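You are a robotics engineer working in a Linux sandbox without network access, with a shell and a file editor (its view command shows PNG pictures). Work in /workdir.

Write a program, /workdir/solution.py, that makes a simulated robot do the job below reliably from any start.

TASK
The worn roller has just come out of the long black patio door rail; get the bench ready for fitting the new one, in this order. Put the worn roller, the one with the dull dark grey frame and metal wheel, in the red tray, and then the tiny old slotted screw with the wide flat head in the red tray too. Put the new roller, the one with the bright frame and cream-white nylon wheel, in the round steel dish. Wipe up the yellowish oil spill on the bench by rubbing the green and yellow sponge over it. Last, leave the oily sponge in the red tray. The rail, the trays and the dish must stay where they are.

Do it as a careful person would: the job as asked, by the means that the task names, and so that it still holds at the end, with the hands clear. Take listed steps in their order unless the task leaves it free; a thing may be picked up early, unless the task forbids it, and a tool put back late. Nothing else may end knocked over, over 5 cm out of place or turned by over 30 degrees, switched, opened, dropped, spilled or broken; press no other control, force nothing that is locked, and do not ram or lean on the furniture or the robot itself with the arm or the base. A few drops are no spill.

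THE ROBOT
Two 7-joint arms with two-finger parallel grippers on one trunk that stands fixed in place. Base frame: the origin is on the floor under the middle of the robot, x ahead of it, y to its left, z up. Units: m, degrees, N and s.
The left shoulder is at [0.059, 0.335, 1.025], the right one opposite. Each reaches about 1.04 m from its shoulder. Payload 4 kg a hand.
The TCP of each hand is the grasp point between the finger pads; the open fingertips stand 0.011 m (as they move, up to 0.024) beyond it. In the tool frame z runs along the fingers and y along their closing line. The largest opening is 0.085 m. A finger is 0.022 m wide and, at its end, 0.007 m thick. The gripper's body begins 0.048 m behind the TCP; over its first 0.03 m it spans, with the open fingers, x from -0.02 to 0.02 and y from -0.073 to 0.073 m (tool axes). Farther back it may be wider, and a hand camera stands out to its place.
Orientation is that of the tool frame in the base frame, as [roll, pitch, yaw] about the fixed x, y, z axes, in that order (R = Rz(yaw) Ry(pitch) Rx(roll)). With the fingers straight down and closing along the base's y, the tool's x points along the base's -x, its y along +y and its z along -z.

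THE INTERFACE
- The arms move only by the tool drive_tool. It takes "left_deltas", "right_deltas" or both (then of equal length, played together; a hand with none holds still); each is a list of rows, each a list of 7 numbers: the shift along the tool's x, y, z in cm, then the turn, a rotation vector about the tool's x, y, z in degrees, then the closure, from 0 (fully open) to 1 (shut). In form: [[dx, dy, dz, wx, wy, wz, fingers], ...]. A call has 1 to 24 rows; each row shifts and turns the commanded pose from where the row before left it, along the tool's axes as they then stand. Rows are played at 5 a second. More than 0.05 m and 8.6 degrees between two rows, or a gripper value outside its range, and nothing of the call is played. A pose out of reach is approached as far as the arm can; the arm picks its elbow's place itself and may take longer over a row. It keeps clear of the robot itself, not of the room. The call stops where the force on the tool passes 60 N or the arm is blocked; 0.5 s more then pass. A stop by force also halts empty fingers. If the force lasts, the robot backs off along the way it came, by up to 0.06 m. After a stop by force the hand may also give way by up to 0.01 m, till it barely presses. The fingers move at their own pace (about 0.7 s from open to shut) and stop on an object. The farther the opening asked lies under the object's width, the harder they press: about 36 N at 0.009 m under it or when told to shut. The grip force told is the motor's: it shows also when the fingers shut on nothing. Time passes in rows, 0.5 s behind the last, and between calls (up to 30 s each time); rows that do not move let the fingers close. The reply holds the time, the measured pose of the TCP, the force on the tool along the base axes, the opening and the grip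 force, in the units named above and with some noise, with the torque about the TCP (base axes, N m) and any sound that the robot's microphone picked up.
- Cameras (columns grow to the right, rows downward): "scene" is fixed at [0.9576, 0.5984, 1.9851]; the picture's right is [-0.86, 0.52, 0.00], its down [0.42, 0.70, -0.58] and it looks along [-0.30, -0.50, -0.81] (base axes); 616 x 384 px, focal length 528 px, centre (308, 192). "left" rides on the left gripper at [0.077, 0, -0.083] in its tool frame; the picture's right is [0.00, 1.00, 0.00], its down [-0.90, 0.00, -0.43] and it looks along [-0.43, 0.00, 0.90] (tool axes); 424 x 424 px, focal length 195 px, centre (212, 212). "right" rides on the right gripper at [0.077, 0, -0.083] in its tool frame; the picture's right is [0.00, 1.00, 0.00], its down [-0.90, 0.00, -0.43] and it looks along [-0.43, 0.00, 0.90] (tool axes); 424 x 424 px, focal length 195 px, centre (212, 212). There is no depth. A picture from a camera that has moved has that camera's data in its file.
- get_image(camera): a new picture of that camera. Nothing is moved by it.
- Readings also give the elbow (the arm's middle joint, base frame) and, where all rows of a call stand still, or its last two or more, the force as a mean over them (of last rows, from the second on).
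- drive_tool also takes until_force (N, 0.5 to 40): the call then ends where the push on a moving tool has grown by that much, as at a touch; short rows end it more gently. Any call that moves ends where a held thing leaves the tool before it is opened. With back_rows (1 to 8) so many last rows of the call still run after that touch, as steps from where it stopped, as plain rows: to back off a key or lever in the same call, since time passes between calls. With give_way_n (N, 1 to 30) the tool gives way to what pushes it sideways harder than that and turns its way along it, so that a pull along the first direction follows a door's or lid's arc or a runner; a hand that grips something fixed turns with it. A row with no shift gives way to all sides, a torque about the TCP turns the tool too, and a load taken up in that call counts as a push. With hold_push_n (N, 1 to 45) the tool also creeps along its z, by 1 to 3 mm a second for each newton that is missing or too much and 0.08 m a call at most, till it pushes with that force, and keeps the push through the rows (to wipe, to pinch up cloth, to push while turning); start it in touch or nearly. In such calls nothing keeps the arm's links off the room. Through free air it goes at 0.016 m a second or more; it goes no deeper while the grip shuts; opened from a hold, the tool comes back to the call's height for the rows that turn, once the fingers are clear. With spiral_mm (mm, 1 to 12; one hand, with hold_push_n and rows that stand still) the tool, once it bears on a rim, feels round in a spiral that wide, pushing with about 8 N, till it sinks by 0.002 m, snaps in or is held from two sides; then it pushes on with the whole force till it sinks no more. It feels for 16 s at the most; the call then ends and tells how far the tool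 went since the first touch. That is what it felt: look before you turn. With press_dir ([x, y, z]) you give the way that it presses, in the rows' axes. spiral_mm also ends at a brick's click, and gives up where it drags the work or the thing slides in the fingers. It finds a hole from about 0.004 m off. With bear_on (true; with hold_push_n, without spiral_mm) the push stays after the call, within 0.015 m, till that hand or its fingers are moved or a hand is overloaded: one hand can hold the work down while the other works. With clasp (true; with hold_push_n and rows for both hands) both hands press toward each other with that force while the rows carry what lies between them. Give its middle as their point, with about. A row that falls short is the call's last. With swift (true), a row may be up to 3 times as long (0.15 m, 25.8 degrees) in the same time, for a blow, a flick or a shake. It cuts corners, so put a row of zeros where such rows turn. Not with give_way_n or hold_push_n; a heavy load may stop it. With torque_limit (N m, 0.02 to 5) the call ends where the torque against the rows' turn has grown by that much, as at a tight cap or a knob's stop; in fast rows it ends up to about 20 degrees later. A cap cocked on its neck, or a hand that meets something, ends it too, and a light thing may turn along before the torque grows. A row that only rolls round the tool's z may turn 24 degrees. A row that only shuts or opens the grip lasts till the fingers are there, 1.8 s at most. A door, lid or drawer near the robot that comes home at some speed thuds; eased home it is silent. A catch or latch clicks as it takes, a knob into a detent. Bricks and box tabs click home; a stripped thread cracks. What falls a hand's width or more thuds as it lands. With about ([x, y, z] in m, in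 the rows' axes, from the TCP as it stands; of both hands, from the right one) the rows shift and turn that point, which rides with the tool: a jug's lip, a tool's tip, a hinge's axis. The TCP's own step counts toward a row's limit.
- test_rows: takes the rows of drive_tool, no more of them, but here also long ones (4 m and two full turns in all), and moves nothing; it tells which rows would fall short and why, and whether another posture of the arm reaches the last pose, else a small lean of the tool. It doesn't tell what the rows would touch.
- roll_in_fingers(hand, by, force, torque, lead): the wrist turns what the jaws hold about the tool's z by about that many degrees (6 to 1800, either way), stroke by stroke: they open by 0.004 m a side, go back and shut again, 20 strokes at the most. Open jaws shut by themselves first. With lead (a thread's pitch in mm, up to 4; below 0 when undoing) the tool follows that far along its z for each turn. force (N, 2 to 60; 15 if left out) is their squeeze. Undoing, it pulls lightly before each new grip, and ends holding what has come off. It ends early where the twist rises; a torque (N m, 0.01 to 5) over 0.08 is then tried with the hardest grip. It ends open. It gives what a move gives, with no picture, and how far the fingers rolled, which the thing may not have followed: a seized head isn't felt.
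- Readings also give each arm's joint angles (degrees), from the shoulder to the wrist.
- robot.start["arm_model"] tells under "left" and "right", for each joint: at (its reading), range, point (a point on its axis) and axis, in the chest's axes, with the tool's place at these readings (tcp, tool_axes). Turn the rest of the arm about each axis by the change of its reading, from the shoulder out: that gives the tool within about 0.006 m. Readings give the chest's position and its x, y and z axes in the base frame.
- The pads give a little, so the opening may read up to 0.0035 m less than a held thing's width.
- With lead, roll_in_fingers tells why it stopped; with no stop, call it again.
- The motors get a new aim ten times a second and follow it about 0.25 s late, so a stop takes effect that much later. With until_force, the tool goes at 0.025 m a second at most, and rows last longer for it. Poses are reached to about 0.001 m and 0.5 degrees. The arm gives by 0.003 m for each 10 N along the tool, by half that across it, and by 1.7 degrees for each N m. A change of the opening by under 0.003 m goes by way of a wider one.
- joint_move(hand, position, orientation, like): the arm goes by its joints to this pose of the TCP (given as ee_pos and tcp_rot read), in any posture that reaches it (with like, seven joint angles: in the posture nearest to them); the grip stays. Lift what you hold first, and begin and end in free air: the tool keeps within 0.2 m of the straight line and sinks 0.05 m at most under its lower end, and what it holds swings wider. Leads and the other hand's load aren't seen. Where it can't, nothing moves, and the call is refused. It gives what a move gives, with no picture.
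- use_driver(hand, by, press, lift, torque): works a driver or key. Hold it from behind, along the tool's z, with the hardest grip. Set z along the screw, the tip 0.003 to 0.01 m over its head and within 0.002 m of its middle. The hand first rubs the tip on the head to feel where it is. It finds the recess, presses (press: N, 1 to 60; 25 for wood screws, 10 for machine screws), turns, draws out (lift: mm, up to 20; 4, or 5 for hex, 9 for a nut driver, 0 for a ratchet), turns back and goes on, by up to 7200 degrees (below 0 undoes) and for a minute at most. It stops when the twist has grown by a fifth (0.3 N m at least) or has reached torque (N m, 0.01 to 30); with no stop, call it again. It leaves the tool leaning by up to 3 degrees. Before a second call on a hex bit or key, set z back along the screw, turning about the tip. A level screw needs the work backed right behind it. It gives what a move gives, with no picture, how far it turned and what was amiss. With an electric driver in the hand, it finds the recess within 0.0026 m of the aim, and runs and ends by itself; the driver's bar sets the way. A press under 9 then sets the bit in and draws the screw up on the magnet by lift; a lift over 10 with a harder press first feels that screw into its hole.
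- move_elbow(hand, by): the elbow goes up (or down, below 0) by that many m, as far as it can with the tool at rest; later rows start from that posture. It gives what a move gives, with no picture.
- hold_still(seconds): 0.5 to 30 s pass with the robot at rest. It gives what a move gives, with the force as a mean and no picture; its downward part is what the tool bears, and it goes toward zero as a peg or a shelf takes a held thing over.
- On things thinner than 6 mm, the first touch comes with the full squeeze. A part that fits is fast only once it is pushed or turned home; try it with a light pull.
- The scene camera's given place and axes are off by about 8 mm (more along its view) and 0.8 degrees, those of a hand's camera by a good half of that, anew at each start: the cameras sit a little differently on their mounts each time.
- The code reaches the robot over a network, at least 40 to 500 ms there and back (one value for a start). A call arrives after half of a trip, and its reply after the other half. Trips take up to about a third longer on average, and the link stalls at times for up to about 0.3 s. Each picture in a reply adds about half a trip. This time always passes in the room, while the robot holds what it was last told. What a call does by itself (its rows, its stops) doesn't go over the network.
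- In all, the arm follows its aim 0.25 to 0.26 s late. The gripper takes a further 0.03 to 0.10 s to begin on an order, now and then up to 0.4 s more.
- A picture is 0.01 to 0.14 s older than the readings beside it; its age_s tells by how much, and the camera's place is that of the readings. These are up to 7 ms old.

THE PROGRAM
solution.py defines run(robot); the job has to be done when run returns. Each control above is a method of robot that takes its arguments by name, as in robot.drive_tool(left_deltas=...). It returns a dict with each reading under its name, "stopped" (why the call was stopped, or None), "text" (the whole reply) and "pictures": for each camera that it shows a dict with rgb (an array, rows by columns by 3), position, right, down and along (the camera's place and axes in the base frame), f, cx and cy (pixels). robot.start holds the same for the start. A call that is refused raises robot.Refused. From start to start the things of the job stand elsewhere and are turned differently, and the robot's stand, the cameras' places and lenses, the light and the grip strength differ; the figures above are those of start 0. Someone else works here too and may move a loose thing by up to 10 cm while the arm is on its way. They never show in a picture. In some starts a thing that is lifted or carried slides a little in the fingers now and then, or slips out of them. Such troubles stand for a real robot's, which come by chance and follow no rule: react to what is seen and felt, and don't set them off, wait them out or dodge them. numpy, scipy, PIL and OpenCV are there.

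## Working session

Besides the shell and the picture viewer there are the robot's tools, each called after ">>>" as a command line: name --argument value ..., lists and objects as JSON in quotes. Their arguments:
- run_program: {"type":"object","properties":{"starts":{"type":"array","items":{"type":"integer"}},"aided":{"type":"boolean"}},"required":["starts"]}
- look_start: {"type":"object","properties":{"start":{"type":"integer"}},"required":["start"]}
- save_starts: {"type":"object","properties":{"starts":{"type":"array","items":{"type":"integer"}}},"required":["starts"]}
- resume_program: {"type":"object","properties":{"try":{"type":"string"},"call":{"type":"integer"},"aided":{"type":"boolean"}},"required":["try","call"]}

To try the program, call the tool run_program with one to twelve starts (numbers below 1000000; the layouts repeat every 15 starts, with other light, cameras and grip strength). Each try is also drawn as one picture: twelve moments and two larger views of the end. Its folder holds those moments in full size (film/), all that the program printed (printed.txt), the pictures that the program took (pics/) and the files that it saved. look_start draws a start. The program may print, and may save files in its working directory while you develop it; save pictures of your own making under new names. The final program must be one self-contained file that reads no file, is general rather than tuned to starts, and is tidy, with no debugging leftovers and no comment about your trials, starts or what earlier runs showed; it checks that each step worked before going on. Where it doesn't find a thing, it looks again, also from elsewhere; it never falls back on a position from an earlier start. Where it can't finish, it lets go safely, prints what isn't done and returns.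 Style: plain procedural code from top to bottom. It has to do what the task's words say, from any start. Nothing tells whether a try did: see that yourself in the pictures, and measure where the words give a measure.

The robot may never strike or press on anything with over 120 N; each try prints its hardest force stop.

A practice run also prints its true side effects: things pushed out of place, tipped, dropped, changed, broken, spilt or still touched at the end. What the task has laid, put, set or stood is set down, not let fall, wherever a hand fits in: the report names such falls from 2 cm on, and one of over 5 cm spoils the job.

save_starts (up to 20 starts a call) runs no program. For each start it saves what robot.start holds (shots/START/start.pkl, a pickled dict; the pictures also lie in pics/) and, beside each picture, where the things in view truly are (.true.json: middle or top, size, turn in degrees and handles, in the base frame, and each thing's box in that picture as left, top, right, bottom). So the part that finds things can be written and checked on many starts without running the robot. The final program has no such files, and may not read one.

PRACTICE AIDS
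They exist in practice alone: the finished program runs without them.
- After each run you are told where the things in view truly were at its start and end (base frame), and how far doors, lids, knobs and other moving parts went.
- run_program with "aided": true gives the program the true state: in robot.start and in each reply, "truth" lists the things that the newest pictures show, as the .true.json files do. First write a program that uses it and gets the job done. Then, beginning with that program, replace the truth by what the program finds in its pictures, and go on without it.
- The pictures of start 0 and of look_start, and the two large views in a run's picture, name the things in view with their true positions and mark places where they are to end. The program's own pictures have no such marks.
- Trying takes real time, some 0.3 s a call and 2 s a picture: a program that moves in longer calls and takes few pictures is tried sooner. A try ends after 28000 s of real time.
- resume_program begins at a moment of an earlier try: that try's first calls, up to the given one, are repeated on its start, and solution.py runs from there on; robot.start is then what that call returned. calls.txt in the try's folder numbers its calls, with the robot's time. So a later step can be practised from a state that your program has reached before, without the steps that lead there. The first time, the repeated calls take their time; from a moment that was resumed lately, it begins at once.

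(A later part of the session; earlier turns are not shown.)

```bash
cd /workdir; cat src/1_head.py src/2_*.py
```

```text
"""Clear the bench for fitting a new patio door roller.

Lengths are in m, angles in degrees. A hand's pose is [x, y, z, heading, pitch]: the heading
points to the side where the hand's camera sits, and the pitch swings the fingers that way.
A thing's place holds "at" (the middle of its foot), "yaw" and "side" (-1 if it lies turned over).
"""
from functools import lru_cache
from itertools import product

import cv2
import numpy as np
from scipy import fft, ndimage
from scipy.optimize import least_squares, minimize
from scipy.spatial.transform import Rotation

HANDS = ("right", "left")
WIDE_OPEN = 0.085
TOOL_LENGTH = 0.3095                    # from the wrist to the TCP
UPPER_ARM, FOREARM = 0.421, 0.314
LONGEST_SPAN = 0.725                    # from the shoulder to the wrist
CAMERA_AT = np.array([0.077, 0.0, -0.083])
CAMERA_AXES = np.array([[0, 1, 0], [-0.9026, 0, -0.4305], [-0.4305, 0, 0.9026]]).T
USUAL_BENCH_HEIGHT = 0.86               # a first guess; the bench is then felt
MAP_HALF, MAP_CELL, MAP_LAYERS = 0.56, 0.002, 30
SEARCH_RADIUS = 0.45
HOVER = 0.05                            # the last look at a thing is from this far before the grip
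# Where the left camera goes for the look round (the right one mirrors it): ahead, aside, turn, pitch.
SURVEY = [(-0.2, 0.23, 45, 25), (0.02, 0.26, -45, 15), (0.21, 0.18, 0, 30), (0.01, 0.05, 60, 15), (-0.19, 0.04, -10, 35)]
SWEEP_DEPTHS = (0.018, 0.036, 0.0, 0.026)   # how far past the rail's middle the screwdriver's tip goes, sweep by sweep
UP = np.array([0.0, 0.0, 1.0])

state = {}


class GiveUp(Exception):
    """The job cannot be taken any further."""


class Slipped(Exception):
    """The held thing has left the fingers."""


# ---------------------------------------------------------------- geometry

def wrap(angle):
    return (angle + 180.0) % 360.0 - 180.0


def ramp(value, low, high):
    return np.clip((value - low) / (high - low), 0.0, 1.0)


def bearing(vector):
    return np.degrees(np.arctan2(vector[1], vector[0]))


def apart(a, b):
    return float(np.hypot(a[0] - b[0], a[1] - b[1]))


def spin(yaw):
    c, s = np.cos(np.radians(yaw)), np.sin(np.radians(yaw))
    return np.array([[c, -s, 0], [s, c, 0], [0, 0, 1]])


def tool_axes(pose):
    c, s = np.cos(np.radians(pose[4])), np.sin(np.radians(pose[4]))
    return spin(pose[3]) @ np.array([[c, 0, s], [0, -1, 0], [s, 0, -c]])


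def shifted(pose, by):
    return np.r_[pose[:3] + by, pose[3:]]


def circle(radius, x=0.0, y=0.0, first=0, last=360):
    turn = np.radians(np.linspace(first, last, 37))
    return np.c_[x + radius * np.cos(turn), y + radius * np.sin(turn)]


def rectangle(length, width):
    return np.array([[1, 1], [-1, 1], [-1, -1], [1, -1], [1, 1]]) * [length / 2, width / 2]


def along_lines(lines, step):
    """Evenly spread points on the lines, and the lines' direction (radians) at each."""
    points, directions = [], []
    for line in lines:
        legs = np.diff(line, axis=0)
        ends = np.r_[0, np.cumsum(np.hypot(*legs.T))]
        marks = np.arange(step / 2, ends[-1], step)
        points.append(np.c_[np.interp(marks, ends, line[:, 0]), np.interp(marks, ends, line[:, 1])])
        directions.append(np.arctan2(legs[:, 1], legs[:, 0])[np.searchsorted(ends, marks) - 1])
    return np.vstack(points), np.concatenate(directions)


def placed(place, points, height=0.0):
    """Flat points in a thing's own axes, as points in the base frame."""
    points = np.atleast_2d(points) * [1, place["side"]]
    return place["at"] + np.c_[points, np.full(len(points), height)] @ spin(place["yaw"]).T


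def level_grid(centre, half, cell, z):
    steps = np.arange(-round(half / cell), round(half / cell) + 1) * cell
    return np.stack(np.broadcast_arrays(centre[0] + steps, centre[1] + steps[:, None], z), -1).astype(np.float32)


# ---------------------------------------------------------------- shapes of the things and the hand

ROLLER_LINES = [
    np.array([[-27.3, 14.4], [17, 14.4], [19.5, 11.5], [20, 0.5], [27, -4], [27, -7], [12, -7.5], [7, -9],
              [3, -14], [-24, -14.2], [-27.3, -11], [-27.3, 14.4]]) / 1000,
    circle(0.0175, -0.0208, -0.0096, 112, 345),
    circle(0.0033, -0.0208, -0.0096),
    circle(0.0025, 0.013, -0.0008)]
SCREW_LINES = [circle(0.006), rectangle(0.011, 0.0022)]
HANDLE_LINE = np.array([[0, 5], [-6, 12], [-13, 12], [-20, 10], [-40, 14], [-98, 14], [-105, 7], [-105, -7], [-98, -14],
                        [-40, -14], [-20, -10], [-13, -12], [-6, -12], [0, -5], [0, 5]]) / 1000
SHAFT_LENGTH = 0.105
RAIL_WIDTH, RAIL_TOP = 0.058, 0.052
RAIL_GAP = 0.024                        # the rail lies on boards this thick
RAIL_OVERHANG = 0.109                   # and stands out this far over the first one
TRAY_SIZE = np.array([0.15, 0.12])
SCRAP_HEIGHT = 0.012                    # allowed for what lies in the red tray already
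FLOOR = 0.004                           # thickness of the tray's and the dish's floor

# lines: the edges seen from above, at height "top"; tone: the colour that shows them; cell: the
# fineness of the search; span: the turn after which the thing looks the same; least: a passing score
SHAPES = {
    "red tray": dict(lines=[rectangle(*TRAY_SIZE)], top=0.030, tone="red", cell=0.002, span=180, least=0.3),
    "blue tray": dict(lines=[rectangle(0.11, 0.075)], top=0.016, tone="blue", cell=0.002, span=180, least=0.3),
    "dish": dict(lines=[circle(0.0745)], top=0.043, tone="light", cell=0.0015, span=0, least=0.2),
    "sponge": dict(lines=[rectangle(0.09, 0.06)], top=0.031, tone="green", cell=0.002, span=180, least=0.3),
    "screwdriver": dict(lines=[HANDLE_LINE], top=0.014, tone="blue", cell=0.002, span=360, least=0.45),
    "worn roller": dict(lines=ROLLER_LINES, top=0.013, tone="light", cell=0.001, span=360, least=0.3),
    "new roller": dict(lines=ROLLER_LINES, top=0.013, tone="light", cell=0.001, span=360, least=0.3),
    "screw": dict(lines=SCREW_LINES, top=0.0155, tone="light", cell=0.0007, span=180, least=0.25),
}

# The pads close along the thing's y on the point "at", "height" over its foot, and reach "depth" under that point.
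# They are told to close to "squeeze", hold nothing under "least", and let go by opening to "release".
# To slide the thing they press on the point "handle", "spread" apart.
ROLLER_GRIP = dict(at=[-0.0195, -0.0063], height=0.008, depth=0.0055, width=0.0415, squeeze=0, least=0.02, release=0.047,
                   handle=[-0.009, 0], spread=0.005)
GRIPS = {
    "worn roller": ROLLER_GRIP,
    "new roller": ROLLER_GRIP,
    "screw": dict(at=[0, 0], height=0.0075, depth=0.005, width=0.012, squeeze=0, least=0.0007, release=0.02),
    "sponge": dict(at=[0, 0], height=0.023, depth=0.009, width=0.06, squeeze=0.04, least=0.03, release=0.062,
                   handle=[0, 0], spread=0.03),
    "screwdriver": dict(at=[-0.05, 0], height=0.014, depth=0.011, width=0.028, squeeze=0, least=0.015, release=0.036),
}


def finger_reach(width):
    """How far the fingertips stand beyond the TCP at this opening."""
    return np.sqrt(0.0575 ** 2 - (width / 2 - 0.0057) ** 2) - 0.033


def hand_parts(width):
    """The gripper as prisms along the tool's x: (first x, last x, outline in y and z)."""
    y, z = width / 2, finger_reach(width)
    finger = [
        (0.011, [[y, z], [y + 0.0075, z], [y + 0.014, z - 0.02], [y + 0.024, z - 0.038], [y, z - 0.038]]),
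        (0.0135, [[y + 0.001, z - 0.037], [y + 0.024, z - 0.037], [y + 0.032, z - 0.05], [0.062 + y / 6, -0.064 - y / 2],
                  [0.035, -0.095], [0.01, -0.078]]),
        (0.0195, [[y + 0.002, z - 0.039], [y + 0.013, z - 0.039], [y + 0.013, z - 0.049], [0.02, -0.083], [0.007, -0.078]])]
    parts = [(-half, half, np.array(outline + outline[:1]) * [sign, 1]) for half, outline in finger for sign in (1, -1)]
    return parts + [(-0.032, 0.032, rectangle(0.066, 0.03) - [0, 0.078])]


BODY_PARTS = [(-0.038, 0.038, rectangle(0.076, 0.08) - [0, 0.115]),
              (-0.053, -0.03, rectangle(0.045, 0.05) - [0, 0.107]),
              (0.05, 0.105, rectangle(0.05, 0.05) - [0, 0.095]),
              (-0.046, 0.085, rectangle(0.092, 0.06) - [0, 0.18])]


@lru_cache(maxsize=None)
def hand_points(width):
    """Points all over the gripper's skin, in the tool frame."""
    clouds = []
    for parts, step in ((hand_parts(width), 0.005), (BODY_PARTS, 0.014)):
        for first, last, outline in parts:
            ring = np.vstack([outline, along_lines([outline], step)[0]])
            for x in np.linspace(first, last, int((last - first) / step / 2) + 2):
                clouds.append(np.c_[np.full(len(ring), x), ring])
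    return np.vstack(clouds)


def footprint(name):
    hull = cv2.convexHull(np.vstack(SHAPES[name]["lines"]).astype(np.float32))[:, 0].astype(float)
    return np.vstack([hull, hull[:1]])


def prisms(name):
    """The thing as upright convex prisms: (outline, bottom, top)."""
    if name == "rail":
        return [(rectangle(0.8, 0.0435) + [0.4, 0.0073], RAIL_GAP, RAIL_TOP),
                (rectangle(0.773, RAIL_WIDTH) + [0.4135, 0], RAIL_GAP, RAIL_TOP)]
    if name == "board":
        return [(rectangle(0.15, 0.165), 0, RAIL_GAP)]
    top = SHAPES[name]["top"]
    if name == "screwdriver":
        return [(footprint(name), 0, 2 * top), (rectangle(SHAFT_LENGTH, 0.008) + [SHAFT_LENGTH / 2, 0], 0.01, 0.017)]
    return [(footprint(name), 0, top)]


def skins(name, place, step=0.005):
    """Points round the bottom and the top of each of the thing's prisms."""
    clouds = []
    for outline, bottom, top in prisms(name):
        ring = np.vstack([outline, along_lines([outline], step)[0]])
        clouds.append(np.vstack([placed(place, ring, bottom), placed(place, ring, top)]))
    return clouds


def local(place, points):
    """Points of the base frame in a thing's own axes."""
    return (points - place["at"]) @ spin(place["yaw"])


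# ---------------------------------------------------------------- pictures

def project(view, points):
    seen = (points - view["eye"].astype(points.dtype)) @ view["axes"].astype(points.dtype)
    return view["middle"].astype(points.dtype) + view["f"] * seen[..., :2] / np.maximum(seen[..., 2:], 0.005)


def rays(view, pixels):
    out = np.c_[(pixels - view["middle"]) / view["f"], np.ones(len(pixels))] @ view["axes"].T
    return out / np.linalg.norm(out, axis=1, keepdims=True)


def resample(image, pixels, border=cv2.BORDER_CONSTANT):
    return cv2.remap(image, pixels.astype(np.float32), None, cv2.INTER_LINEAR, borderMode=border)


def remount(view, error):
    """The view with its camera shifted and turned on its mount."""
    return dict(view, eye=view["eye"] + view["axes"] @ error[:3],
                axes=view["axes"] @ Rotation.from_rotvec(error[3:]).as_matrix())


def blanked(view, solids, margin):
    """The view without the pixels that these convex solids cover."""
    free = np.ones_like(view["free"])
    for solid in solids:
        ahead = solid[(solid - view["eye"]) @ view["axes"][:, 2] > 0.005]
        if len(ahead) > 2:
            cv2.fillConvexPoly(free, cv2.convexHull(project(view, ahead).round().astype(np.int32)), 0)
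    return dict(view, free=view["free"] * cv2.erode(free, np.ones((margin, margin), np.uint8)))


def without_things(views, *kept):
    """The views without the pixels of the known things, save those named."""
    solids = [skin for name, place in state["places"].items() if name not in kept for skin in skins(name, place, 0.02)]
    return [blanked(view, solids + scrap_skins(), 7) for view in views]


def scrap_skins():
    """What lay in the red tray from the start."""
    return [np.vstack([placed(state["places"]["red tray"], piece, z) for z in (FLOOR, SCRAP_HEIGHT)])
            for piece in state["scrap"]]


def make_view(camera, picture, width=WIDE_OPEN, load=np.zeros((0, 3))):
    """A picture with its camera's true place, its colours relative to the bench, and what the hand leaves free."""
    rgb = np.asarray(picture["rgb"], np.float32)
    greys = rgb.reshape(-1, 3)[::7]
    greys = greys[(greys.min(1) >= 0.75 * greys.max(1)) & (greys.max(1) < 250)]
    white = np.median(greys[greys[:, 1] >= np.percentile(greys[:, 1], 70)], axis=0) + 1
    view = dict(camera=camera, picture=picture, eye=np.array(picture["position"], float), f=float(picture["f"]),
                axes=np.array([picture["right"], picture["down"], picture["along"]], float).T,
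                middle=np.array([picture["cx"], picture["cy"]]) - 0.5,
                light=np.log((rgb / white + 0.05) / 1.05), free=np.ones(rgb.shape[:2], np.float32))
    if camera == "scene":
        return view
    error = state["mount"].get(camera, np.zeros(6))
    on_tool = remount(dict(view, eye=CAMERA_AT, axes=CAMERA_AXES), error)
    solids = [np.array([[x, *corner] for x in (first, last) for corner in outline])
              for first, last, outline in hand_parts(width)]
    free = blanked(on_tool, solids + [load], 11 if camera in state["mount"] else 35)["free"]
    return remount(dict(view, free=free), error)


def tone(view, kind):
    """How much each pixel has of the named colour."""
    light = view["light"]
    if kind == "light":
        return light
    level, red, blue = light[..., 1], light[..., 0] - light[..., 1], light[..., 2] - light[..., 1]
    if kind == "red":
        return ramp(red, 0.24, 0.5) * ramp(blue, -0.45, -0.3)
    if kind == "green":
        return ramp(np.minimum(-red, -blue), 0.1, 0.3)
    if kind == "blue":
        return ramp(np.minimum(-red, blue), 0.06, 0.2)
    if kind == "dark":
        return ramp(-level, 0.4, 1.3) * ramp(-abs(red), -0.35, -0.2)
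    if kind == "oil":
        return ramp(-blue, 0.04, 0.12) * ramp(blue, -0.4, -0.3) * ramp(-abs(red), -0.1, -0.05) * ramp(level, -0.8, -0.6)
    return np.maximum(ramp(np.hypot(red, blue), 0.1, 0.2), ramp(-level, 0.75, 1.05))       # not bench


def sight(view, pixels, cells=5):
    """1 where the view shows the grid's cells with some room round them, else 0."""
    return cv2.erode((resample(view["free"], pixels) > 0.99).astype(np.float32), np.ones((cells, cells), np.uint8))


def share(views, kind, grid):
    """For each point of the grid: its mean tone, and the number of views that show it."""
    total = count = 0
    for view in views:
        pixels = project(view, grid)
        seen = sight(view, pixels, 1)
        total, count = total + seen * resample(tone(view, kind), pixels), count + seen
    return total / np.maximum(count, 1), count


def disc(radius):
    return cv2.getStructuringElement(cv2.MORPH_ELLIPSE, (2 * int(radius) + 1,) * 2)


def peaks(score, grid, centre, radius):
    """The cells within the radius where the score peaks, the highest first."""
    near = np.linalg.norm(grid[..., :2] - centre[:2], axis=-1) <= radius
    rows, columns = np.nonzero(near & (score == ndimage.maximum_filter(score * near, 11)) & (score > 1e-4))
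    return [(rows[k], columns[k]) for k in np.argsort(-score[rows, columns])]


def patches(mask, grid, least_cells):
    """The mask's connected patches as lists of points, the largest first."""
    _, labels, stats, _ = cv2.connectedComponentsWithStats(mask.astype(np.uint8))
    areas = stats[1:, cv2.CC_STAT_AREA]
    return [grid[labels == k + 1].astype(float) for k in np.argsort(-areas) if areas[k] >= least_cells]


# ---------------------------------------------------------------- how the cameras sit on their mounts

def landmarks(view, grid, cell):
    """Features of the view as seen from straight above: points, descriptors and pixels."""
    pixels = project(view, grid)
    grey = np.clip(np.exp(resample(view["light"].mean(2), pixels)) * 200, 0, 255).astype(np.uint8)
    steep = np.linalg.norm(grid[..., :2] - view["eye"][:2], axis=-1) < 1.3 * (view["eye"][2] - grid[0, 0, 2])
    sift = cv2.SIFT_create(900, contrastThreshold=0.015)
    found = sift.detect(grey, (sight(view, pixels, 9) * steep).astype(np.uint8))
    keys = list({key.pt: cv2.KeyPoint(*key.pt, key.size, 0, key.response, key.octave)
                 for key in found if key.size < 14}.values())
    if len(keys) < 2:
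        return None
    keys, descriptors = sift.compute(grey, keys)
    points = grid[0, 0] + np.c_[(np.array([key.pt for key in keys]) - 0.25) * cell, np.zeros(len(keys))]
    return points, descriptors, project(view, points)


def calibrate(views):
    """The mount errors with which the rays to the same features meet best."""
    marks = [landmarks(view, level_grid(view["eye"], 0.38, 0.001, state["bench"] + 0.01), 0.001) for view in views]
    pairs = []
    for i, j in zip(*np.triu_indices(len(views), 1)):
        if marks[i] is None or marks[j] is None:
            continue
        (points_a, a, pixels_a), (points_b, b, pixels_b) = marks[i], marks[j]
        unlike = np.sqrt(np.maximum((a ** 2).sum(1)[:, None] + (b ** 2).sum(1) - 2 * a @ b.T, 0))
        unlike[np.linalg.norm(points_a[:, None] - points_b, axis=-1) > 0.06] = 1000
        best, ranked = unlike.argmin(1), np.sort(unlike, axis=1)
        sure = (unlike.argmin(0)[best] == np.arange(len(a))) & (ranked[:, 0] < np.minimum(240, 0.8 * ranked[:, 1]))
        if sure.any():
            pairs.append((i, j, pixels_a[sure], pixels_b[best[sure]]))
    spread = np.tile([0.004, 0.004, 0.008, 0.007, 0.007, 0.007], 2)

    def misses(errors, softness):
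        fixed = [remount(view, errors.reshape(2, 6)[HANDS.index(view["camera"])]) for view in views]
        out = [errors / spread]
        for i, j, pixels_a, pixels_b in pairs:
            a, b, base = rays(fixed[i], pixels_a), rays(fixed[j], pixels_b), fixed[j]["eye"] - fixed[i]["eye"]
            across_a, across_b = np.cross(base, a), np.cross(base, b)
            miss = fixed[i]["f"] * (across_a * b).sum(1) / np.sqrt((across_a ** 2 + across_b ** 2).sum(1) + 1e-9)
            out.append(np.sign(miss) * np.sqrt(np.log1p((miss / softness) ** 2)))
        return np.concatenate(out)

    errors = np.zeros(12)
    for softness in (4, 1.5, 0.6, 0.35):
        errors = least_squares(misses, errors, x_scale=spread, max_nfev=15, args=(softness,)).x
    return dict(zip(HANDS, errors.reshape(2, 6)))


# ---------------------------------------------------------------- finding things

def edge_field(views, kind, grid, cell):
    """The edges that the views show in the grid's plane, as complex numbers of twice their direction."""
    total = weights = 0
    for view in views:
        pixels = project(view, grid)
        distance = np.linalg.norm(grid - view["eye"].astype(np.float32), axis=-1)
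        pixel = float(view["eye"][2] - grid[0, 0, 2]) * 1.1 / view["f"]
        image = cv2.GaussianBlur(tone(view, kind), (0, 0), max(0.6, 0.7 * cell / pixel))
        flat = np.atleast_3d(resample(image, pixels, cv2.BORDER_REPLICATE))
        slope = (np.gradient(flat, axis=0) - 1j * np.gradient(flat, axis=1)) * max(1.0, pixel / cell)
        strongest = cv2.dilate((abs(slope) ** 2).mean(2), np.ones((3, 3), np.uint8))
        faint = 0.025 if kind == "light" else 0.1
        weight = sight(view, pixels) / distance ** 3
        total, weights = total + weight * (slope ** 2).mean(2) / (strongest + faint ** 2), weights + weight
    return (total / (weights + 1.0)).astype(np.complex64)


def outline_places(name, views, centre, radius, foot, count=1):
    """The places within the radius where the thing's outline and colour fit the views best, the best first."""
    shape = SHAPES[name]
    cell = shape["cell"] * (1.5 if radius > 0.2 else 1)
    points, directions = along_lines(shape["lines"], cell / 2)
    size = np.linalg.norm(points, axis=1).max()
    grid = level_grid(centre, radius + size + 3 * cell, cell, foot + shape["top"])
    field = edge_field(views, shape["tone"], grid, cell)
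    if shape["tone"] != "light":
        body = (share(views, shape["tone"], grid)[0] > 0.5).astype(np.uint8)
        field *= cv2.dilate(cv2.erode(body, disc(0.006 / cell)), disc(0.024 / cell))

    def template(yaw, side):
        offsets = (points * [1, side]) @ spin(yaw)[:2, :2].T / cell
        return offsets, np.exp(-2j * (side * directions + np.radians(yaw))) / len(points)

    def misfit(guess, side):
        offsets, weights = template(np.degrees(guess[2] * cell / size), side)
        return -(ndimage.map_coordinates(field, (offsets + guess[:2]).T[::-1], order=1) * weights).real.sum()

    cells, padded = len(field), fft.next_fast_len(len(field))
    spectrum = fft.fft2(ndimage.gaussian_filter(field, 0.6), (padded, padded))
    yaws = np.arange(0, max(shape["span"], 1), max(2.0, np.degrees(3 * cell / size)))
    turns = [(yaw, side) for yaw in yaws for side in ((1, -1) if "roller" in name else (1,))]
    best, which = np.full((cells, cells), -1.0, np.float32), np.zeros((cells, cells), int)
    for k, (yaw, side) in enumerate(turns):
        offsets, weights = template(yaw, side)
        kernel = np.zeros((padded, padded), np.complex64)
        np.add.at(kernel, tuple(np.round(-offsets).astype(int).T[::-1]), weights)
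        score = fft.ifft2(spectrum * fft.fft2(kernel)).real[:cells, :cells]
        which[score > best] = k
        best = np.maximum(best, score)
    places = []
    for row, column in peaks(best, grid, centre, radius)[:count + 2]:
        yaw, side = turns[which[row, column]]
        guess = np.array([column, row, np.radians(yaw) * size / cell])
        fit = minimize(misfit, guess, (side,), "Nelder-Mead",
                       options=dict(initial_simplex=guess + np.eye(4, 3), xatol=0.03, fatol=0.001))
        places.append(dict(at=np.r_[grid[0, 0, :2] + fit.x[:2] * cell, foot], side=side, score=-fit.fun,
                           yaw=wrap(np.degrees(fit.x[2] * cell / size)) if shape["span"] else 0.0))
    return sorted(places, key=lambda place: -place["score"])[:count]


def find_rail(views):
    """The rail's free end, and how far beside the rail the bench's dark front edge runs."""
    gains = [(tone(view, "dark") - 0.25) * view["free"] for view in views]

    def as_place(guess):
        return dict(at=np.r_[guess[:2] / 1000, state["bench"]], yaw=guess[2] / 5, side=1)

    def misfit(guess):
        solids = skins("rail", as_place(guess), 0.05)
        return -sum((gain * (1 - blanked(view, solids, 1)["free"])).sum() for gain, view in zip(gains, views))

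    grid = level_grid(state["centre"], 0.6, 0.003, state["bench"] + RAIL_TOP - 0.012)
    dark, count = share(views, "dark", grid)
    for patch in patches(cv2.morphologyEx(((dark > 0.85) & (count > 1)).astype(np.uint8), cv2.MORPH_OPEN, disc(6)), grid, 600):
        middle = patch[:, :2].mean(0)
        along, across = np.linalg.svd(patch[:, :2] - middle, full_matrices=False)[2]
        along = along * np.sign(along @ (middle - state["centre"][:2]))
        if abs(np.ptp(patch[:, :2] @ across) - RAIL_WIDTH) > 0.02:
            continue
        end = middle + along * (((patch[:, :2] - middle) @ along).min() - 0.04)
        guess = np.r_[end * 1000, bearing(along) * 5]
        rail = as_place(minimize(misfit, guess, method="Nelder-Mead",
                                 options=dict(initial_simplex=guess + 8 * np.eye(4, 3), xatol=0.3, fatol=5)).x)
        rail["at"] = placed(rail, [-0.002, 0])[0]                  # the sawn end is bright
        offsets = np.arange(0.05, 0.3, 0.002)
        lines = np.array([placed(rail, np.c_[np.linspace(-0.35, -0.05, 30), np.full(30, y)]) for y in offsets])
        trim = share(views, "dark", lines)[0].mean(1) > 0.6
        return dict(rail, edge=offsets[trim.argmax() if trim.any() else -1])
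    return None


def on_bench(points, margin=0.004):
    rail = state["places"]["rail"]
    return local(rail, points)[..., 1] < rail["edge"] - margin


def specks(views, centre, radius, height):
    """Small marks with plain ground all round them, as (strength, point), the strongest first."""
    grid = level_grid(centre, radius + 0.025, 0.001, height)
    inner, ring = disc(8) / disc(8).sum(), disc(19) - np.pad(disc(17), 2)
    total = weights = 0
    for view in views:
        pixels = project(view, grid)
        other = (resample(tone(view, "other"), pixels) > 0.5).astype(np.uint8)
        _, labels, stats, _ = cv2.connectedComponentsWithStats(other)
        other[stats[labels, cv2.CC_STAT_AREA] < 180] = 0
        plain = sight(view, pixels) * (1 - cv2.dilate(other, disc(4))) * on_bench(grid)
        grey = resample(view["light"].mean(2), pixels)
        ground = cv2.GaussianBlur(grey * plain, (0, 0), 3) / (cv2.GaussianBlur(plain, (0, 0), 3) + 1e-4)
        detail = np.minimum(abs(cv2.GaussianBlur(grey, (0, 0), 0.7) - ground), 0.15) * plain
        cover = cv2.filter2D(plain, -1, inner)
        inside = cv2.filter2D(detail, -1, inner) / (cover + 0.01)
        around = cv2.dilate(cv2.GaussianBlur(detail, (0, 0), 2.5), ring)
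        weight = ramp(cover, 0.4, 0.9) / np.linalg.norm(grid - view["eye"].astype(np.float32), axis=-1) ** 3
        total, weights = total + weight * (inside - 0.7 * around), weights + weight
    strength = total / (weights + 15)
    return [(strength[peak], grid[peak].astype(float)) for peak in peaks(strength, grid, centre, radius)[:12]]


def marks_on_bench(views):
    """All specks that might be the screw, the likeliest first."""
    found = specks(without_things(views), state["centre"], SEARCH_RADIUS, state["bench"] + 0.01)
    return [point for strength, point in found if strength > 0.02]


def oil_patches(views, centre, radius, least_area):
    """Yellowish patches that lie flat on the bench, the largest first."""
    grid = level_grid(centre, radius, 0.002, state["bench"])
    oil, count = share(views, "oil", grid)
    return patches(cv2.morphologyEx((oil > 0.55).astype(np.uint8), cv2.MORPH_OPEN, disc(np.sqrt(least_area) / 0.006)),
                   grid, least_area / 0.002 ** 2)


def lumps_in_tray(views):
    """The patches of the red tray's floor that something covers, the largest first."""
    tray = state["places"]["red tray"]
    grid = level_grid(tray["at"], 0.1, 0.001, state["bench"] + FLOOR + 0.003)
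    inside = (abs(local(tray, grid)[..., :2]) < TRAY_SIZE / 2 - 0.008).all(-1)

    def shows_tray(view):
        red, count = share([view], "red", grid)
        return red[inside].sum() >= 0.7 * count[inside].sum()

    red, count = share(filter(shows_tray, views), "red", grid)
    return patches(cv2.morphologyEx((inside & (red < 0.5) & (count > 0)).astype(np.uint8), cv2.MORPH_OPEN, disc(1)), grid, 30)


def brightness(views, place):
    """How light a roller's frame and wheel are; the new one is far lighter than the worn one."""
    points = placed(place, np.vstack([circle(0.006, -0.004, 0.004), circle(0.012, -0.0208, -0.0096, 170, 300)]), 0.012)
    levels = []
    for view in views:
        pixels = project(view, points[None])
        if sight(view, pixels, 1).mean() > 0.9:
            levels.append(resample(view["light"][..., 1], pixels).mean())
    return np.median(levels) if levels else None


def ground_heights(centre, radius):
    """The heights at which a thing may lie within this circle."""
    along, across, _ = local(state["places"]["rail"], centre)
    by_rail = along > -radius and abs(across) < radius + 0.06
    return state["bench"] + np.array([0, RAIL_GAP, RAIL_TOP] if by_rail else [0])


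def container_at(point):
    places = state["places"]
    if (abs(local(places["red tray"], point)[:2]) < TRAY_SIZE / 2).all():
        return "red tray"
    return "dish" if apart(places["dish"]["at"], point) < 0.07 else "bench"


def spot(name, views, centre, radius):
    """The thing's place within this circle, or None if the views do not show it there."""
    if name == "screw":
        return spot_screw(views, centre, radius)
    views = without_things(views, name, "rail", "red tray", "dish")
    feet = ground_heights(centre, radius) if name in GRIPS else [state["bench"]]
    found = [place for foot in feet for place in outline_places(name, views, centre, radius, foot, 2)]
    for place in sorted(found, key=lambda place: -place["score"]):
        along, across, height = local(state["places"]["rail"], place["at"])
        borne = height < 0.01 or (along > 0 and abs(across) < (0.035 if height > 0.04 else 0.1))
        if place["score"] < SHAPES[name]["least"] or not borne or not on_bench(place["at"]):
            continue
        if "roller" in name:
            level = brightness(views, place)
            doubt = 0.0 if len(views) > 2 else 0.3
            if level is not None and (level + 0.38) * (1 if name == "new roller" else -1) < -doubt:
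                continue
        if name in GRIPS and container_at(place["at"]) != "bench":
            place = (outline_places(name, views, place["at"], 0.008, state["bench"] + FLOOR) or [place])[0]
        return place
    return None


def spot_screw(views, centre, radius):
    """A speck with a slotted round head, or else one that was not there at the first look round."""
    points = [point for strength, point in specks(without_things(views, "screw"), centre, radius, state["bench"] + 0.01)
              if strength > 0.024 and all(apart(point, mark) > 0.015 for mark in state["marks"])]
    points += [lump.mean(0) for lump in lumps_in_tray(without_things(views, "screw", "red tray"))
               if len(lump) < 450 and apart(lump.mean(0), centre) < radius]
    for point in points:
        foot = state["bench"] + FLOOR * (container_at(point) != "bench")
        clear_views = without_things(views, "screw", container_at(point))
        if state["clutter"][map_mask(point[None], 0.008)].any():
            continue
        for place in outline_places("screw", clear_views, point, 0.008, foot):
            if place["score"] > SHAPES["screw"]["least"]:
                return place
        if container_at(point) == "bench":
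            point = next((low for _, low in specks(clear_views, point, 0.01, foot + 0.004)), point)
        return dict(at=np.r_[point[:2], foot], yaw=0.0, side=1, score=0.0)
    return None
```

```bash
cd /workdir; cat src/3_*.py src/4_*.py src/5_*.py
```

```text
# ---------------------------------------------------------------- the map of what is in the way

def map_grid():
    return level_grid(state["centre"], MAP_HALF, MAP_CELL, state["bench"])


def map_cells(points):
    cells = np.round((points[..., :2] - state["centre"][:2] + MAP_HALF) / MAP_CELL)
    return np.clip(cells, 0, round(2 * MAP_HALF / MAP_CELL)).astype(np.int32)


def map_mask(points, margin=0.0):
    """The map's cells under the convex hull of the points."""
    mask = np.zeros((round(2 * MAP_HALF / MAP_CELL) + 1,) * 2, np.uint8)
    cv2.fillConvexPoly(mask, cv2.convexHull(map_cells(points)), 1)
    return cv2.dilate(mask, disc(margin / MAP_CELL)) > 0


def map_clutter(views):
    """The height of all that stands on the bench and is not one of the known things."""
    grid, places = map_grid(), state["places"]
    clear_views = without_things(views)
    height = np.zeros(grid.shape[:2], np.float32)
    for z in np.arange(0.003, 0.054, 0.005):
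        other, count = share(clear_views, "other", grid + np.float32(z * UP))
        height[(other > (0.4 if z < 0.01 else 0.75)) & (count > 1)] = z + 0.003
    for name in set(places) - {"rail"}:
        height[map_mask(skins(name, places[name])[0], 0.02 if name == "board" else 0.008)] = 0
    height[map_mask(placed(places["rail"], rectangle(0.11, 0.09) + [0.04, 0]))] = 0
    height[~on_bench(grid, 0.012)] = 0
    for patch in patches(height > 0, grid, 1):
        if np.ptp(patch, axis=0).max() < 0.02:
            height[map_mask(patch)] = 0
    height[map_mask(state["spill"], 0.006)] = 0.001
    return height


def clear_clutter(name, place):
    """A thing that was moved during the first look round was taken for clutter at its new place."""
    state["clutter"][map_mask(skins(name, place)[0], SHAPES[name]["top"] / 2) & (state["clutter"] > 0.001)] = 0


def build_map(*left_out):
    """Works out, layer by layer, how far each cell is from the nearest obstacle."""
    grid, places = map_grid(), state["places"]
    height = state["clutter"].copy()
    for name in set(places) - {"rail", *left_out}:
        x, y, _ = np.moveaxis(local(places[name], grid), -1, 0)
        if name == "red tray":
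            inset = np.minimum(TRAY_SIZE[0] / 2 - abs(x), TRAY_SIZE[1] / 2 - abs(y))
            height = np.maximum(height, np.interp(inset, [-0.001, 0.004], [0.03, 0.03], left=0, right=FLOOR))
        elif name == "dish":
            height = np.maximum(height, np.interp(np.hypot(x, y), [0.048, 0.069, 0.077], [FLOOR, 0.043, 0.043], right=0))
        else:
            for skin in skins(name, places[name]):
                height = np.maximum(height, map_mask(skin) * (skin[:, 2].max() - state["bench"]))
    for skin in scrap_skins():
        height[map_mask(skin, 0.002)] = SCRAP_HEIGHT
    under_rail = np.any([map_mask(skin) for skin in skins("rail", places["rail"])], axis=0)
    layers = [np.zeros(height.shape, np.float32)]
    for z in np.arange(MAP_LAYERS) * MAP_CELL:
        solid = (height > z + 1e-4) | (under_rail & (RAIL_GAP - 0.003 < z < RAIL_TOP - 1e-4))
        layers.append(np.minimum(cv2.distanceTransform((~solid).astype(np.uint8), cv2.DIST_L2, 5), 100) * MAP_CELL)
    state["map"] = np.array(layers + [layers[0] + 0.2])


def room(points):
    """The least level distance from a cloud of points (or from each of several) to an obstacle."""
    if state["map"] is None:
        return np.where(points[..., 2].min(-1) > state["bench"] + 0.1, 0.2, 0.0)
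    cells = map_cells(points)
    layers = np.clip((points[..., 2] - state["bench"]) // MAP_CELL + 1, 0, MAP_LAYERS + 1).astype(int)
    return state["map"][layers, cells[..., 1], cells[..., 0]].min(-1, initial=0.2)


def posed(cloud, pose):
    return pose[:3] + cloud @ tool_axes(pose).T


def low_part(points):
    return points[points[:, 2] < state["bench"] + MAP_LAYERS * MAP_CELL]


# ---------------------------------------------------------------- moving the hands

def shoulder(hand):
    reading = state["reading"]
    return np.array(reading["chest position"]) + np.array([0.059, 0.335 * side_of(hand), 0]) @ np.array(reading["chest axes"])


def side_of(hand):
    return 1 if hand == "left" else -1


def outward(hand, point):
    return bearing(point[:2] - shoulder(hand)[:2])


def nearest_hand(point):
    return min(HANDS, key=lambda hand: apart(shoulder(hand), point))


def pose_of(hand):
    axes = axes_of(hand)
    return np.r_[state["reading"][hand + "_ee_pos"], wrap(bearing(axes[:, 1]) + 90), bearing([-axes[2, 2], axes[2, 0]])]


def axes_of(hand):
    return Rotation.from_euler("xyz", state["reading"][hand + "_tcp_rot"], degrees=True).as_matrix()


def width_of(hand):
    return float(np.clip(state["reading"][hand + "_width"], 0, WIDE_OPEN))


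def load_of(hand):
    held = state["held"]
    return held["cloud"] if held and held["hand"] == hand else np.zeros((0, 3))


def grips_something(hand, name):
    return width_of(hand) > GRIPS[name]["least"] and state["reading"][hand + "_grasp_force"] > 1.2


def wrist_offset(hand, pose):
    return pose[:3] - TOOL_LENGTH * tool_axes(pose)[:, 2] - shoulder(hand)


def reachable(hand, pose):
    """Whether the arm, with its elbow up, can take this pose."""
    wrist = wrist_offset(hand, pose)
    span = np.linalg.norm(wrist)
    if not 0.3 < span < LONGEST_SPAN or abs(wrap(pose[3] - bearing(wrist))) > 158:
        return False
    ahead = wrist / span
    above = (UP - ahead * ahead[2]) / np.sqrt(1 - ahead[2] ** 2)
    droop = np.arccos((span ** 2 + FOREARM ** 2 - UPPER_ARM ** 2) / (2 * span * FOREARM))
    bend = np.degrees(np.arccos((ahead * np.cos(droop) - above * np.sin(droop)) @ tool_axes(pose)[:, 2]))
    return bend < 110


def within_reach(hand, pose):
    """The pose, drawn toward the shoulder as far as the arm's length demands."""
    wrist = wrist_offset(hand, pose)
    allowed = np.sqrt(max(LONGEST_SPAN ** 2 - wrist[2] ** 2, 0.01))
    return shifted(pose, wrist * [1, 1, 0] * min(0.0, allowed / np.hypot(*wrist[:2]) - 1))


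def steps_between(hand, start, goal, step):
    """Poses from the start to the goal; the wrist turns the way that keeps it from its stops."""
    first, last = (outward(hand, pose) for pose in (start, goal))
    change = goal - start
    change[3] = wrap(last - first) + wrap(goal[3] - last) - wrap(start[3] - first)
    count = int(max(np.linalg.norm(change[:3]) / step, np.hypot(*change[3:]) / 7.5)) + 1
    return [within_reach(hand, start + change * k / count) for k in range(1, count + 1)]


def drive(hand, poses, **options):
    """Takes the hand through the poses, one a row. Returns whether a touch or a block ended that early."""
    position, axes, rows = pose_of(hand)[:3], axes_of(hand), []
    for pose in poses:
        turn = Rotation.from_matrix(axes.T @ tool_axes(pose)).as_rotvec(degrees=True)
        shift = (pose[:3] - position) @ axes
        parts = int(max(np.linalg.norm(shift) / 0.049, np.linalg.norm(turn) / 8.5)) + 1
        rows += [np.r_[shift * 100, turn] / parts] * parts
        position, axes = pose[:3], tool_axes(pose)
    return any(play(hand, rows[k:k + 24], **options) for k in range(0, len(rows), 24))


def play(hand, rows, **options):
    closure = 1 - state["opening"][hand] / WIDE_OPEN
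    deltas = [[*map(float, row), float(closure)] for row in rows]
    state["reading"] = state["robot"].drive_tool(**{hand + "_deltas": deltas}, **options)
    held = state["held"]
    if held and held["hand"] == hand and not grips_something(hand, held["name"]):
        raise Slipped
    return state["reading"]["stopped"] is not None


def set_opening(hand, width, rows=1):
    """Opens or closes the fingers; the more rows, the more gently."""
    width = float(np.clip(width, 0, WIDE_OPEN))
    if width == state["opening"][hand]:
        return
    widths = [*np.linspace(width_of(hand), width, rows + 1)[1:], width, width]
    state["opening"][hand] = width
    state["reading"] = state["robot"].drive_tool(
        **{hand + "_deltas": [[0.0] * 6 + [float(1 - w / WIDE_OPEN)] for w in widths]})


def go(hand, goal, step=0.015, **options):
    return drive(hand, steps_between(hand, pose_of(hand), goal, step), **options)


def press(hand, poses, force):
    """Takes the hand through the poses while it bears down with this force."""
    return drive(hand, poses, hold_push_n=force, press_dir=(-UP @ axes_of(hand)).tolist())


def settle(hand, goal):
    """Takes out what the last move has left of the way to the goal."""
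    for _ in range(2):
        if np.linalg.norm(pose_of(hand)[:3] - within_reach(hand, goal)[:3]) > 0.0012:
            go(hand, goal, 0.005, until_force=6)


def hand_cloud(hand):
    return np.vstack([hand_points(round(width_of(hand), 2)), hand_points(state["opening"][hand]), load_of(hand)])


def travel(hand, goal):
    """Takes the hand to the goal, no higher over the things between than is safe."""
    if state["working"] not in (None, hand):
        park(state["working"])
    state["working"] = hand
    goal, cloud = within_reach(hand, goal), hand_cloud(hand)
    for _ in range(3):
        start = pose_of(hand)
        for cruise in min(start[2], goal[2]) + np.arange(0, 0.25, 0.01):
            first, last = (within_reach(hand, shifted(pose, UP * max(0, cruise - pose[2]))) for pose in (start, goal))
            if all(room(posed(cloud, pose) - 0.015 * UP) > 0.015 for pose in [first] + steps_between(hand, first, last, 0.015)):
                break
        poses = steps_between(hand, start, first, 0.02) + [first] if first[2] > start[2] else []
        poses += steps_between(hand, first, last, 0.03 if len(load_of(hand)) else 0.04) + [last]
        poses += steps_between(hand, last, goal, 0.02) + [goal] if last[2] > goal[2] else []
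        drive(hand, poses)
        miss = pose_of(hand) - goal
        if np.linalg.norm(miss[:3]) < 0.008 and max(abs(wrap(miss[3:]))) < 3:
            return True
    return False


def park(hand):
    point = shoulder(hand) + [0.30, 0.12 * side_of(hand), 0.14]
    travel(hand, np.r_[point, outward(hand, point), 0])
    state["working"] = None


def look(hand):
    picture = state["robot"].get_image(camera=hand)["pictures"][hand]
    return make_view(hand, picture, width_of(hand), load_of(hand))


def look_from(hand, eye, turn, least_pitch=15):
    """A picture downward from this point, or from as near to it as the hand's camera gets."""
    for back in np.arange(0, 0.8, 0.02):
        point = eye + (shoulder(hand) - eye) * [back, back, 0]
        for pitch in range(least_pitch, 50, 5):
            pose = np.r_[point, outward(hand, point) + turn, pitch]
            pose = shifted(pose, -tool_axes(pose) @ CAMERA_AT)
            if reachable(hand, pose):
                travel(hand, pose)
                return look(hand)
    return look(hand)


# ---------------------------------------------------------------- planning grips and where to set things down

def pad_pose(point, heading, pitch, width, depth):
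    """The pose that has the pads' middle at the point and their lowest corner this far under it."""
    slope = np.tan(np.radians(max(pitch, 0.01)))
    front = min(depth / slope, 0.022 * np.hypot(1, slope) - depth * slope)
    corner = point - spin(heading) @ [(front - depth * slope) / 2, 0, depth]
    pose = np.r_[corner, heading, pitch]
    return shifted(pose, -tool_axes(pose) @ [-0.011, 0, finger_reach(width)])


def strain(hand, pose):
    """A cost for leaning, twisting and stretching."""
    stretch = ramp(np.linalg.norm(wrist_offset(hand, pose)), LONGEST_SPAN - 0.035, LONGEST_SPAN)
    return 0.5 * pose[4] + abs(wrap(pose[3] - outward(hand, pose))) ** 2 / 900 + 14 * stretch


def tightness(gap):
    return 80 * (1 - ramp(gap, 0.0, 0.012)) ** 3


def possible_grips(name, place):
    """All clear ways to grip the thing, the cheapest first."""
    grip = GRIPS[name]
    headings = np.arange(0, 360, 15) + state["places"]["rail"]["yaw"] if name == "screw" else place["yaw"] + np.array([0, 180])
    point = placed(place, grip["at"], grip["height"])[0]
    grips = []
    for hand, heading, pitch in product(HANDS, headings, range(0, 63, 10 if name == "screw" else 4)):
        pose = pad_pose(point, heading, pitch, grip["width"], grip["depth"])
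        if not reachable(hand, pose):
            continue
        shut_gap = room(posed(hand_points(grip["width"]), pose))
        effort = strain(hand, pose) + (abs(wrap(heading - pose_of(hand)[3])) / 20 if state["working"] == hand else 8)
        options = []
        for slack, way in product((0.028, 0.018, 0.01), (-tool_axes(pose)[:, 2], UP)):
            opening = min(grip["width"] + slack, WIDE_OPEN)
            track = np.vstack([np.outer([0, 0.01, 0.02, 0.035, HOVER], way), way * HOVER + 0.025 * UP])
            gap = min(shut_gap, room(low_part(posed(hand_points(opening), pose)) + track[:, None]).min())
            if gap > 0.003:
                options.append(dict(hand=hand, pose=pose, opening=opening, way=way,
                                    cost=effort + tightness(gap) + 800 * (0.028 - slack)))
        grips += sorted(options, key=lambda option: option["cost"])[:1]
    return sorted(grips, key=lambda option: option["cost"])


def holding(name, hand, pose):
    """What is known of the thing once this hand has gripped it in this pose."""
    place, axes = state["places"][name], tool_axes(pose)
    return dict(name=name, hand=hand, pitch=pose[4], turn=place["yaw"] - pose[3], side=place["side"],
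                foot=(place["at"] - pose[:3]) @ axes, cloud=(np.vstack(skins(name, place)) - pose[:3]) @ axes)


def carrying_pose(held, point, goal, yaw, dip=0.0):
    """The pose that has this point of the held thing at the goal, with the thing's x turned and dipping so."""
    pose = np.r_[0, 0, 0, yaw - held["turn"], held["pitch"]]
    in_tool = held["foot"] + spin(yaw) @ point @ tool_axes(pose)
    pose[4] -= dip * np.cos(np.radians(held["turn"]))
    return shifted(pose, goal - tool_axes(pose) @ in_tool)


def landing_spots(name, target, load):
    """Points where the middle of the load may come to lie, and a cost for each."""
    if target == "bench":
        spots = level_grid(state["centre"], 0.3, 0.025, state["bench"]).reshape(-1, 3).astype(float)
        spots = spots[on_bench(spots, 0.12) & (np.linalg.norm(spots - state["spill"].mean(0), axis=1) > 0.1)]
        far = np.min([np.linalg.norm(spots[:, :2] - shoulder(hand)[:2], axis=1) for hand in HANDS], axis=0)
        return spots, 400 * np.maximum(far - 0.66, 0) + 60 * np.linalg.norm(spots - state["centre"], axis=1)
    place = state["places"][target]
    if target == "dish":
        offsets = level_grid([0, 0], 0.015, 0.005, 0).reshape(-1, 3)[:, :2]
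        return placed(place, offsets, FLOOR), 600 * np.linalg.norm(offsets, axis=1)
    # The small things go to the end of the tray that holds scrap already; the other end is kept for the sponge.
    corner = np.where(sum(piece.sum(0) for piece in state["scrap"]) < 0, -1, 1)
    half = np.ptp((load @ spin(place["yaw"]))[:, :2], axis=0) / 2
    offsets = level_grid([0, 0], 0.06, 0.002, 0).reshape(-1, 3)[:, :2]
    offsets = offsets[(abs(offsets) < TRAY_SIZE / 2 - half).all(1)]
    along, across = (offsets * corner).T
    if name == "sponge":
        cost = 300 * (along + 0.04) + 300 * abs(across)
    else:
        cost = 5000 * np.maximum(0.012 + half[0] - along, 0) + 700 * abs(across - (0.036 if name == "screw" else -0.02))
    return placed(place, offsets, FLOOR), cost


def plan_landing(held, target):
    """The cheapest clear pose in which the held thing rests level in the target, and its cost."""
    hand, fingers = held["hand"], hand_points(GRIPS[held["name"]]["release"])
    if target == "home":
        pose = carrying_pose(held, np.zeros(3), state["home"]["at"], state["home"]["yaw"])
        return (pose, strain(hand, pose)) if apart(pose, within_reach(hand, pose)) < 0.01 else (None, np.inf)
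    best, best_cost = None, np.inf
    for heading in state["places"]["red tray"]["yaw"] + np.arange(0, 360, 15):
        turned = np.r_[0, 0, 0, heading, held["pitch"]]
        load = posed(held["cloud"], turned)
        spots, costs = landing_spots(held["name"], target, load)
        origins = spots - np.r_[(load.min(0) + load.max(0))[:2] / 2, load[:, 2].min()]
        origins, costs = origins[np.argsort(costs)[:500]], np.sort(costs)[:500]
        if not any(reachable(hand, shifted(turned, origin)) for origin in origins[::20]):
            continue
        cloud = low_part(np.vstack([posed(fingers, turned), load + 0.002 * UP]) + origins[0]) - origins[0]
        gaps = room(cloud + origins[:, None]) - (0.012 if target == "bench" else 0)
        costs = np.where(gaps > 0.001, costs + tightness(gaps), np.inf)
        for k in np.argsort(costs)[:60]:
            pose = shifted(turned, origins[k])
            if costs[k] < best_cost and reachable(hand, pose) and reachable(hand, shifted(pose, 0.035 * UP)):
                cost = costs[k] + strain(hand, shifted(pose, 0.035 * UP))
                if cost < best_cost:
                    best, best_cost = pose, cost
    return best, best_cost


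def plan_sweep(held):
    """Poses that slip the screwdriver's tip under the rail next to the board and sweep it out past the end."""
    hand, rail = held["hand"], state["places"]["rail"]
    cloud = np.vstack([hand_points(GRIPS["screwdriver"]["width"]), held["cloud"]])
    inner, outer, clear = RAIL_OVERHANG - 0.013, -0.04, RAIL_WIDTH / 2 + 0.015
    depth = SWEEP_DEPTHS[state["sweeps"] - 1]
    stations = [[inner, clear], [inner, -depth], [outer, -depth], [outer, clear]]
    poses = [carrying_pose(held, [SHAFT_LENGTH, 0, 0.0135], tip, rail["yaw"] - 86, 9.5) for tip in placed(rail, stations, 0.005)]
    if all(reachable(hand, pose) and room(posed(cloud, pose)) > 0.003 for pose in poses):
        return poses, max(strain(hand, pose) for pose in poses)
    return None, np.inf


def plan_grip(name, target):
    """The best grip with which the thing gets to the target, else one that brings it to a handier spot."""
    build_map(name)
    grips = possible_grips(name, state["places"][name])
    for goal in (target, "bench"):
        best, best_cost, tried = None, np.inf, set()
        for grip in grips:
            kind = grip["hand"], grip["pose"][4], 0 if name == "screw" else grip["pose"][3]
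            if kind in tried or grip["cost"] + 0.5 * grip["pose"][4] > best_cost:
                continue
            tried.add(kind)
            held = holding(name, grip["hand"], grip["pose"])
            cost = grip["cost"] + (plan_sweep(held) if goal == "rail" else plan_landing(held, goal))[1]
            if cost < best_cost:
                best, best_cost = dict(grip, goal=goal), cost
        if best:
            return best
    return None


def pressing_track(name, place, shift, turn):
    """Poses in which the fingertips, pressing on the thing's top, shift and turn it by so much."""
    top, opening = placed(place, GRIPS[name]["handle"], SHAPES[name]["top"])[0], GRIPS[name]["spread"]
    for pitch, offset, hand in product(range(0, 63, 6), (0, -15, 15, -30, 30), HANDS):
        heading = outward(hand, top) + offset
        first = pad_pose(top, heading, pitch, opening, 0.0005)
        last = pad_pose(top + shift, heading + turn, pitch, opening, 0.0005)
        if reachable(hand, first) and reachable(hand, last):
            track = [first] + steps_between(hand, first, last, 0.007)
            if all(room(posed(hand_points(opening), pose) - 0.004 * UP) > 0.004 for pose in track):
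                return hand, track
    return None


def plan_drag(name):
    """A short slide over the bench after which the thing can be gripped well: the hand and its poses."""
    build_map(name)
    place = state["places"][name]
    slides = [(length, turn, spin(way) @ [length, 0, 0]) for length in (0, 0.03, 0.06, 0.1, 0.15)
              for way in range(0, 360 if length else 1, 20) for turn in (0, -25, 25, -45, 45)]
    needed = min(0.008, room(skins(name, place)[0] + 0.001 * UP))
    best, best_cost = None, np.inf
    for length, turn, shift in slides:
        effort = 250 * length + 0.1 * abs(turn)
        stages = [dict(place, at=place["at"] + part * shift, yaw=place["yaw"] + part * turn) for part in np.linspace(0.2, 1, 9)]
        if (effort + 15 > best_cost or not effort or not on_bench(stages[-1]["at"], 0.06)
                or min(room(skins(name, stage)[0] + 0.001 * UP) for stage in stages) < max(needed, 0.002)):
            continue
        drag = pressing_track(name, place, shift, turn)
        if drag:
            far = 300 + 1000 * apart(stages[-1]["at"], shoulder(nearest_hand(place["at"])))
            cost = effort + min([far] + [grip["cost"] for grip in possible_grips(name, stages[-1])])
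            if cost < best_cost:
                best, best_cost = drag, cost
    return best
```

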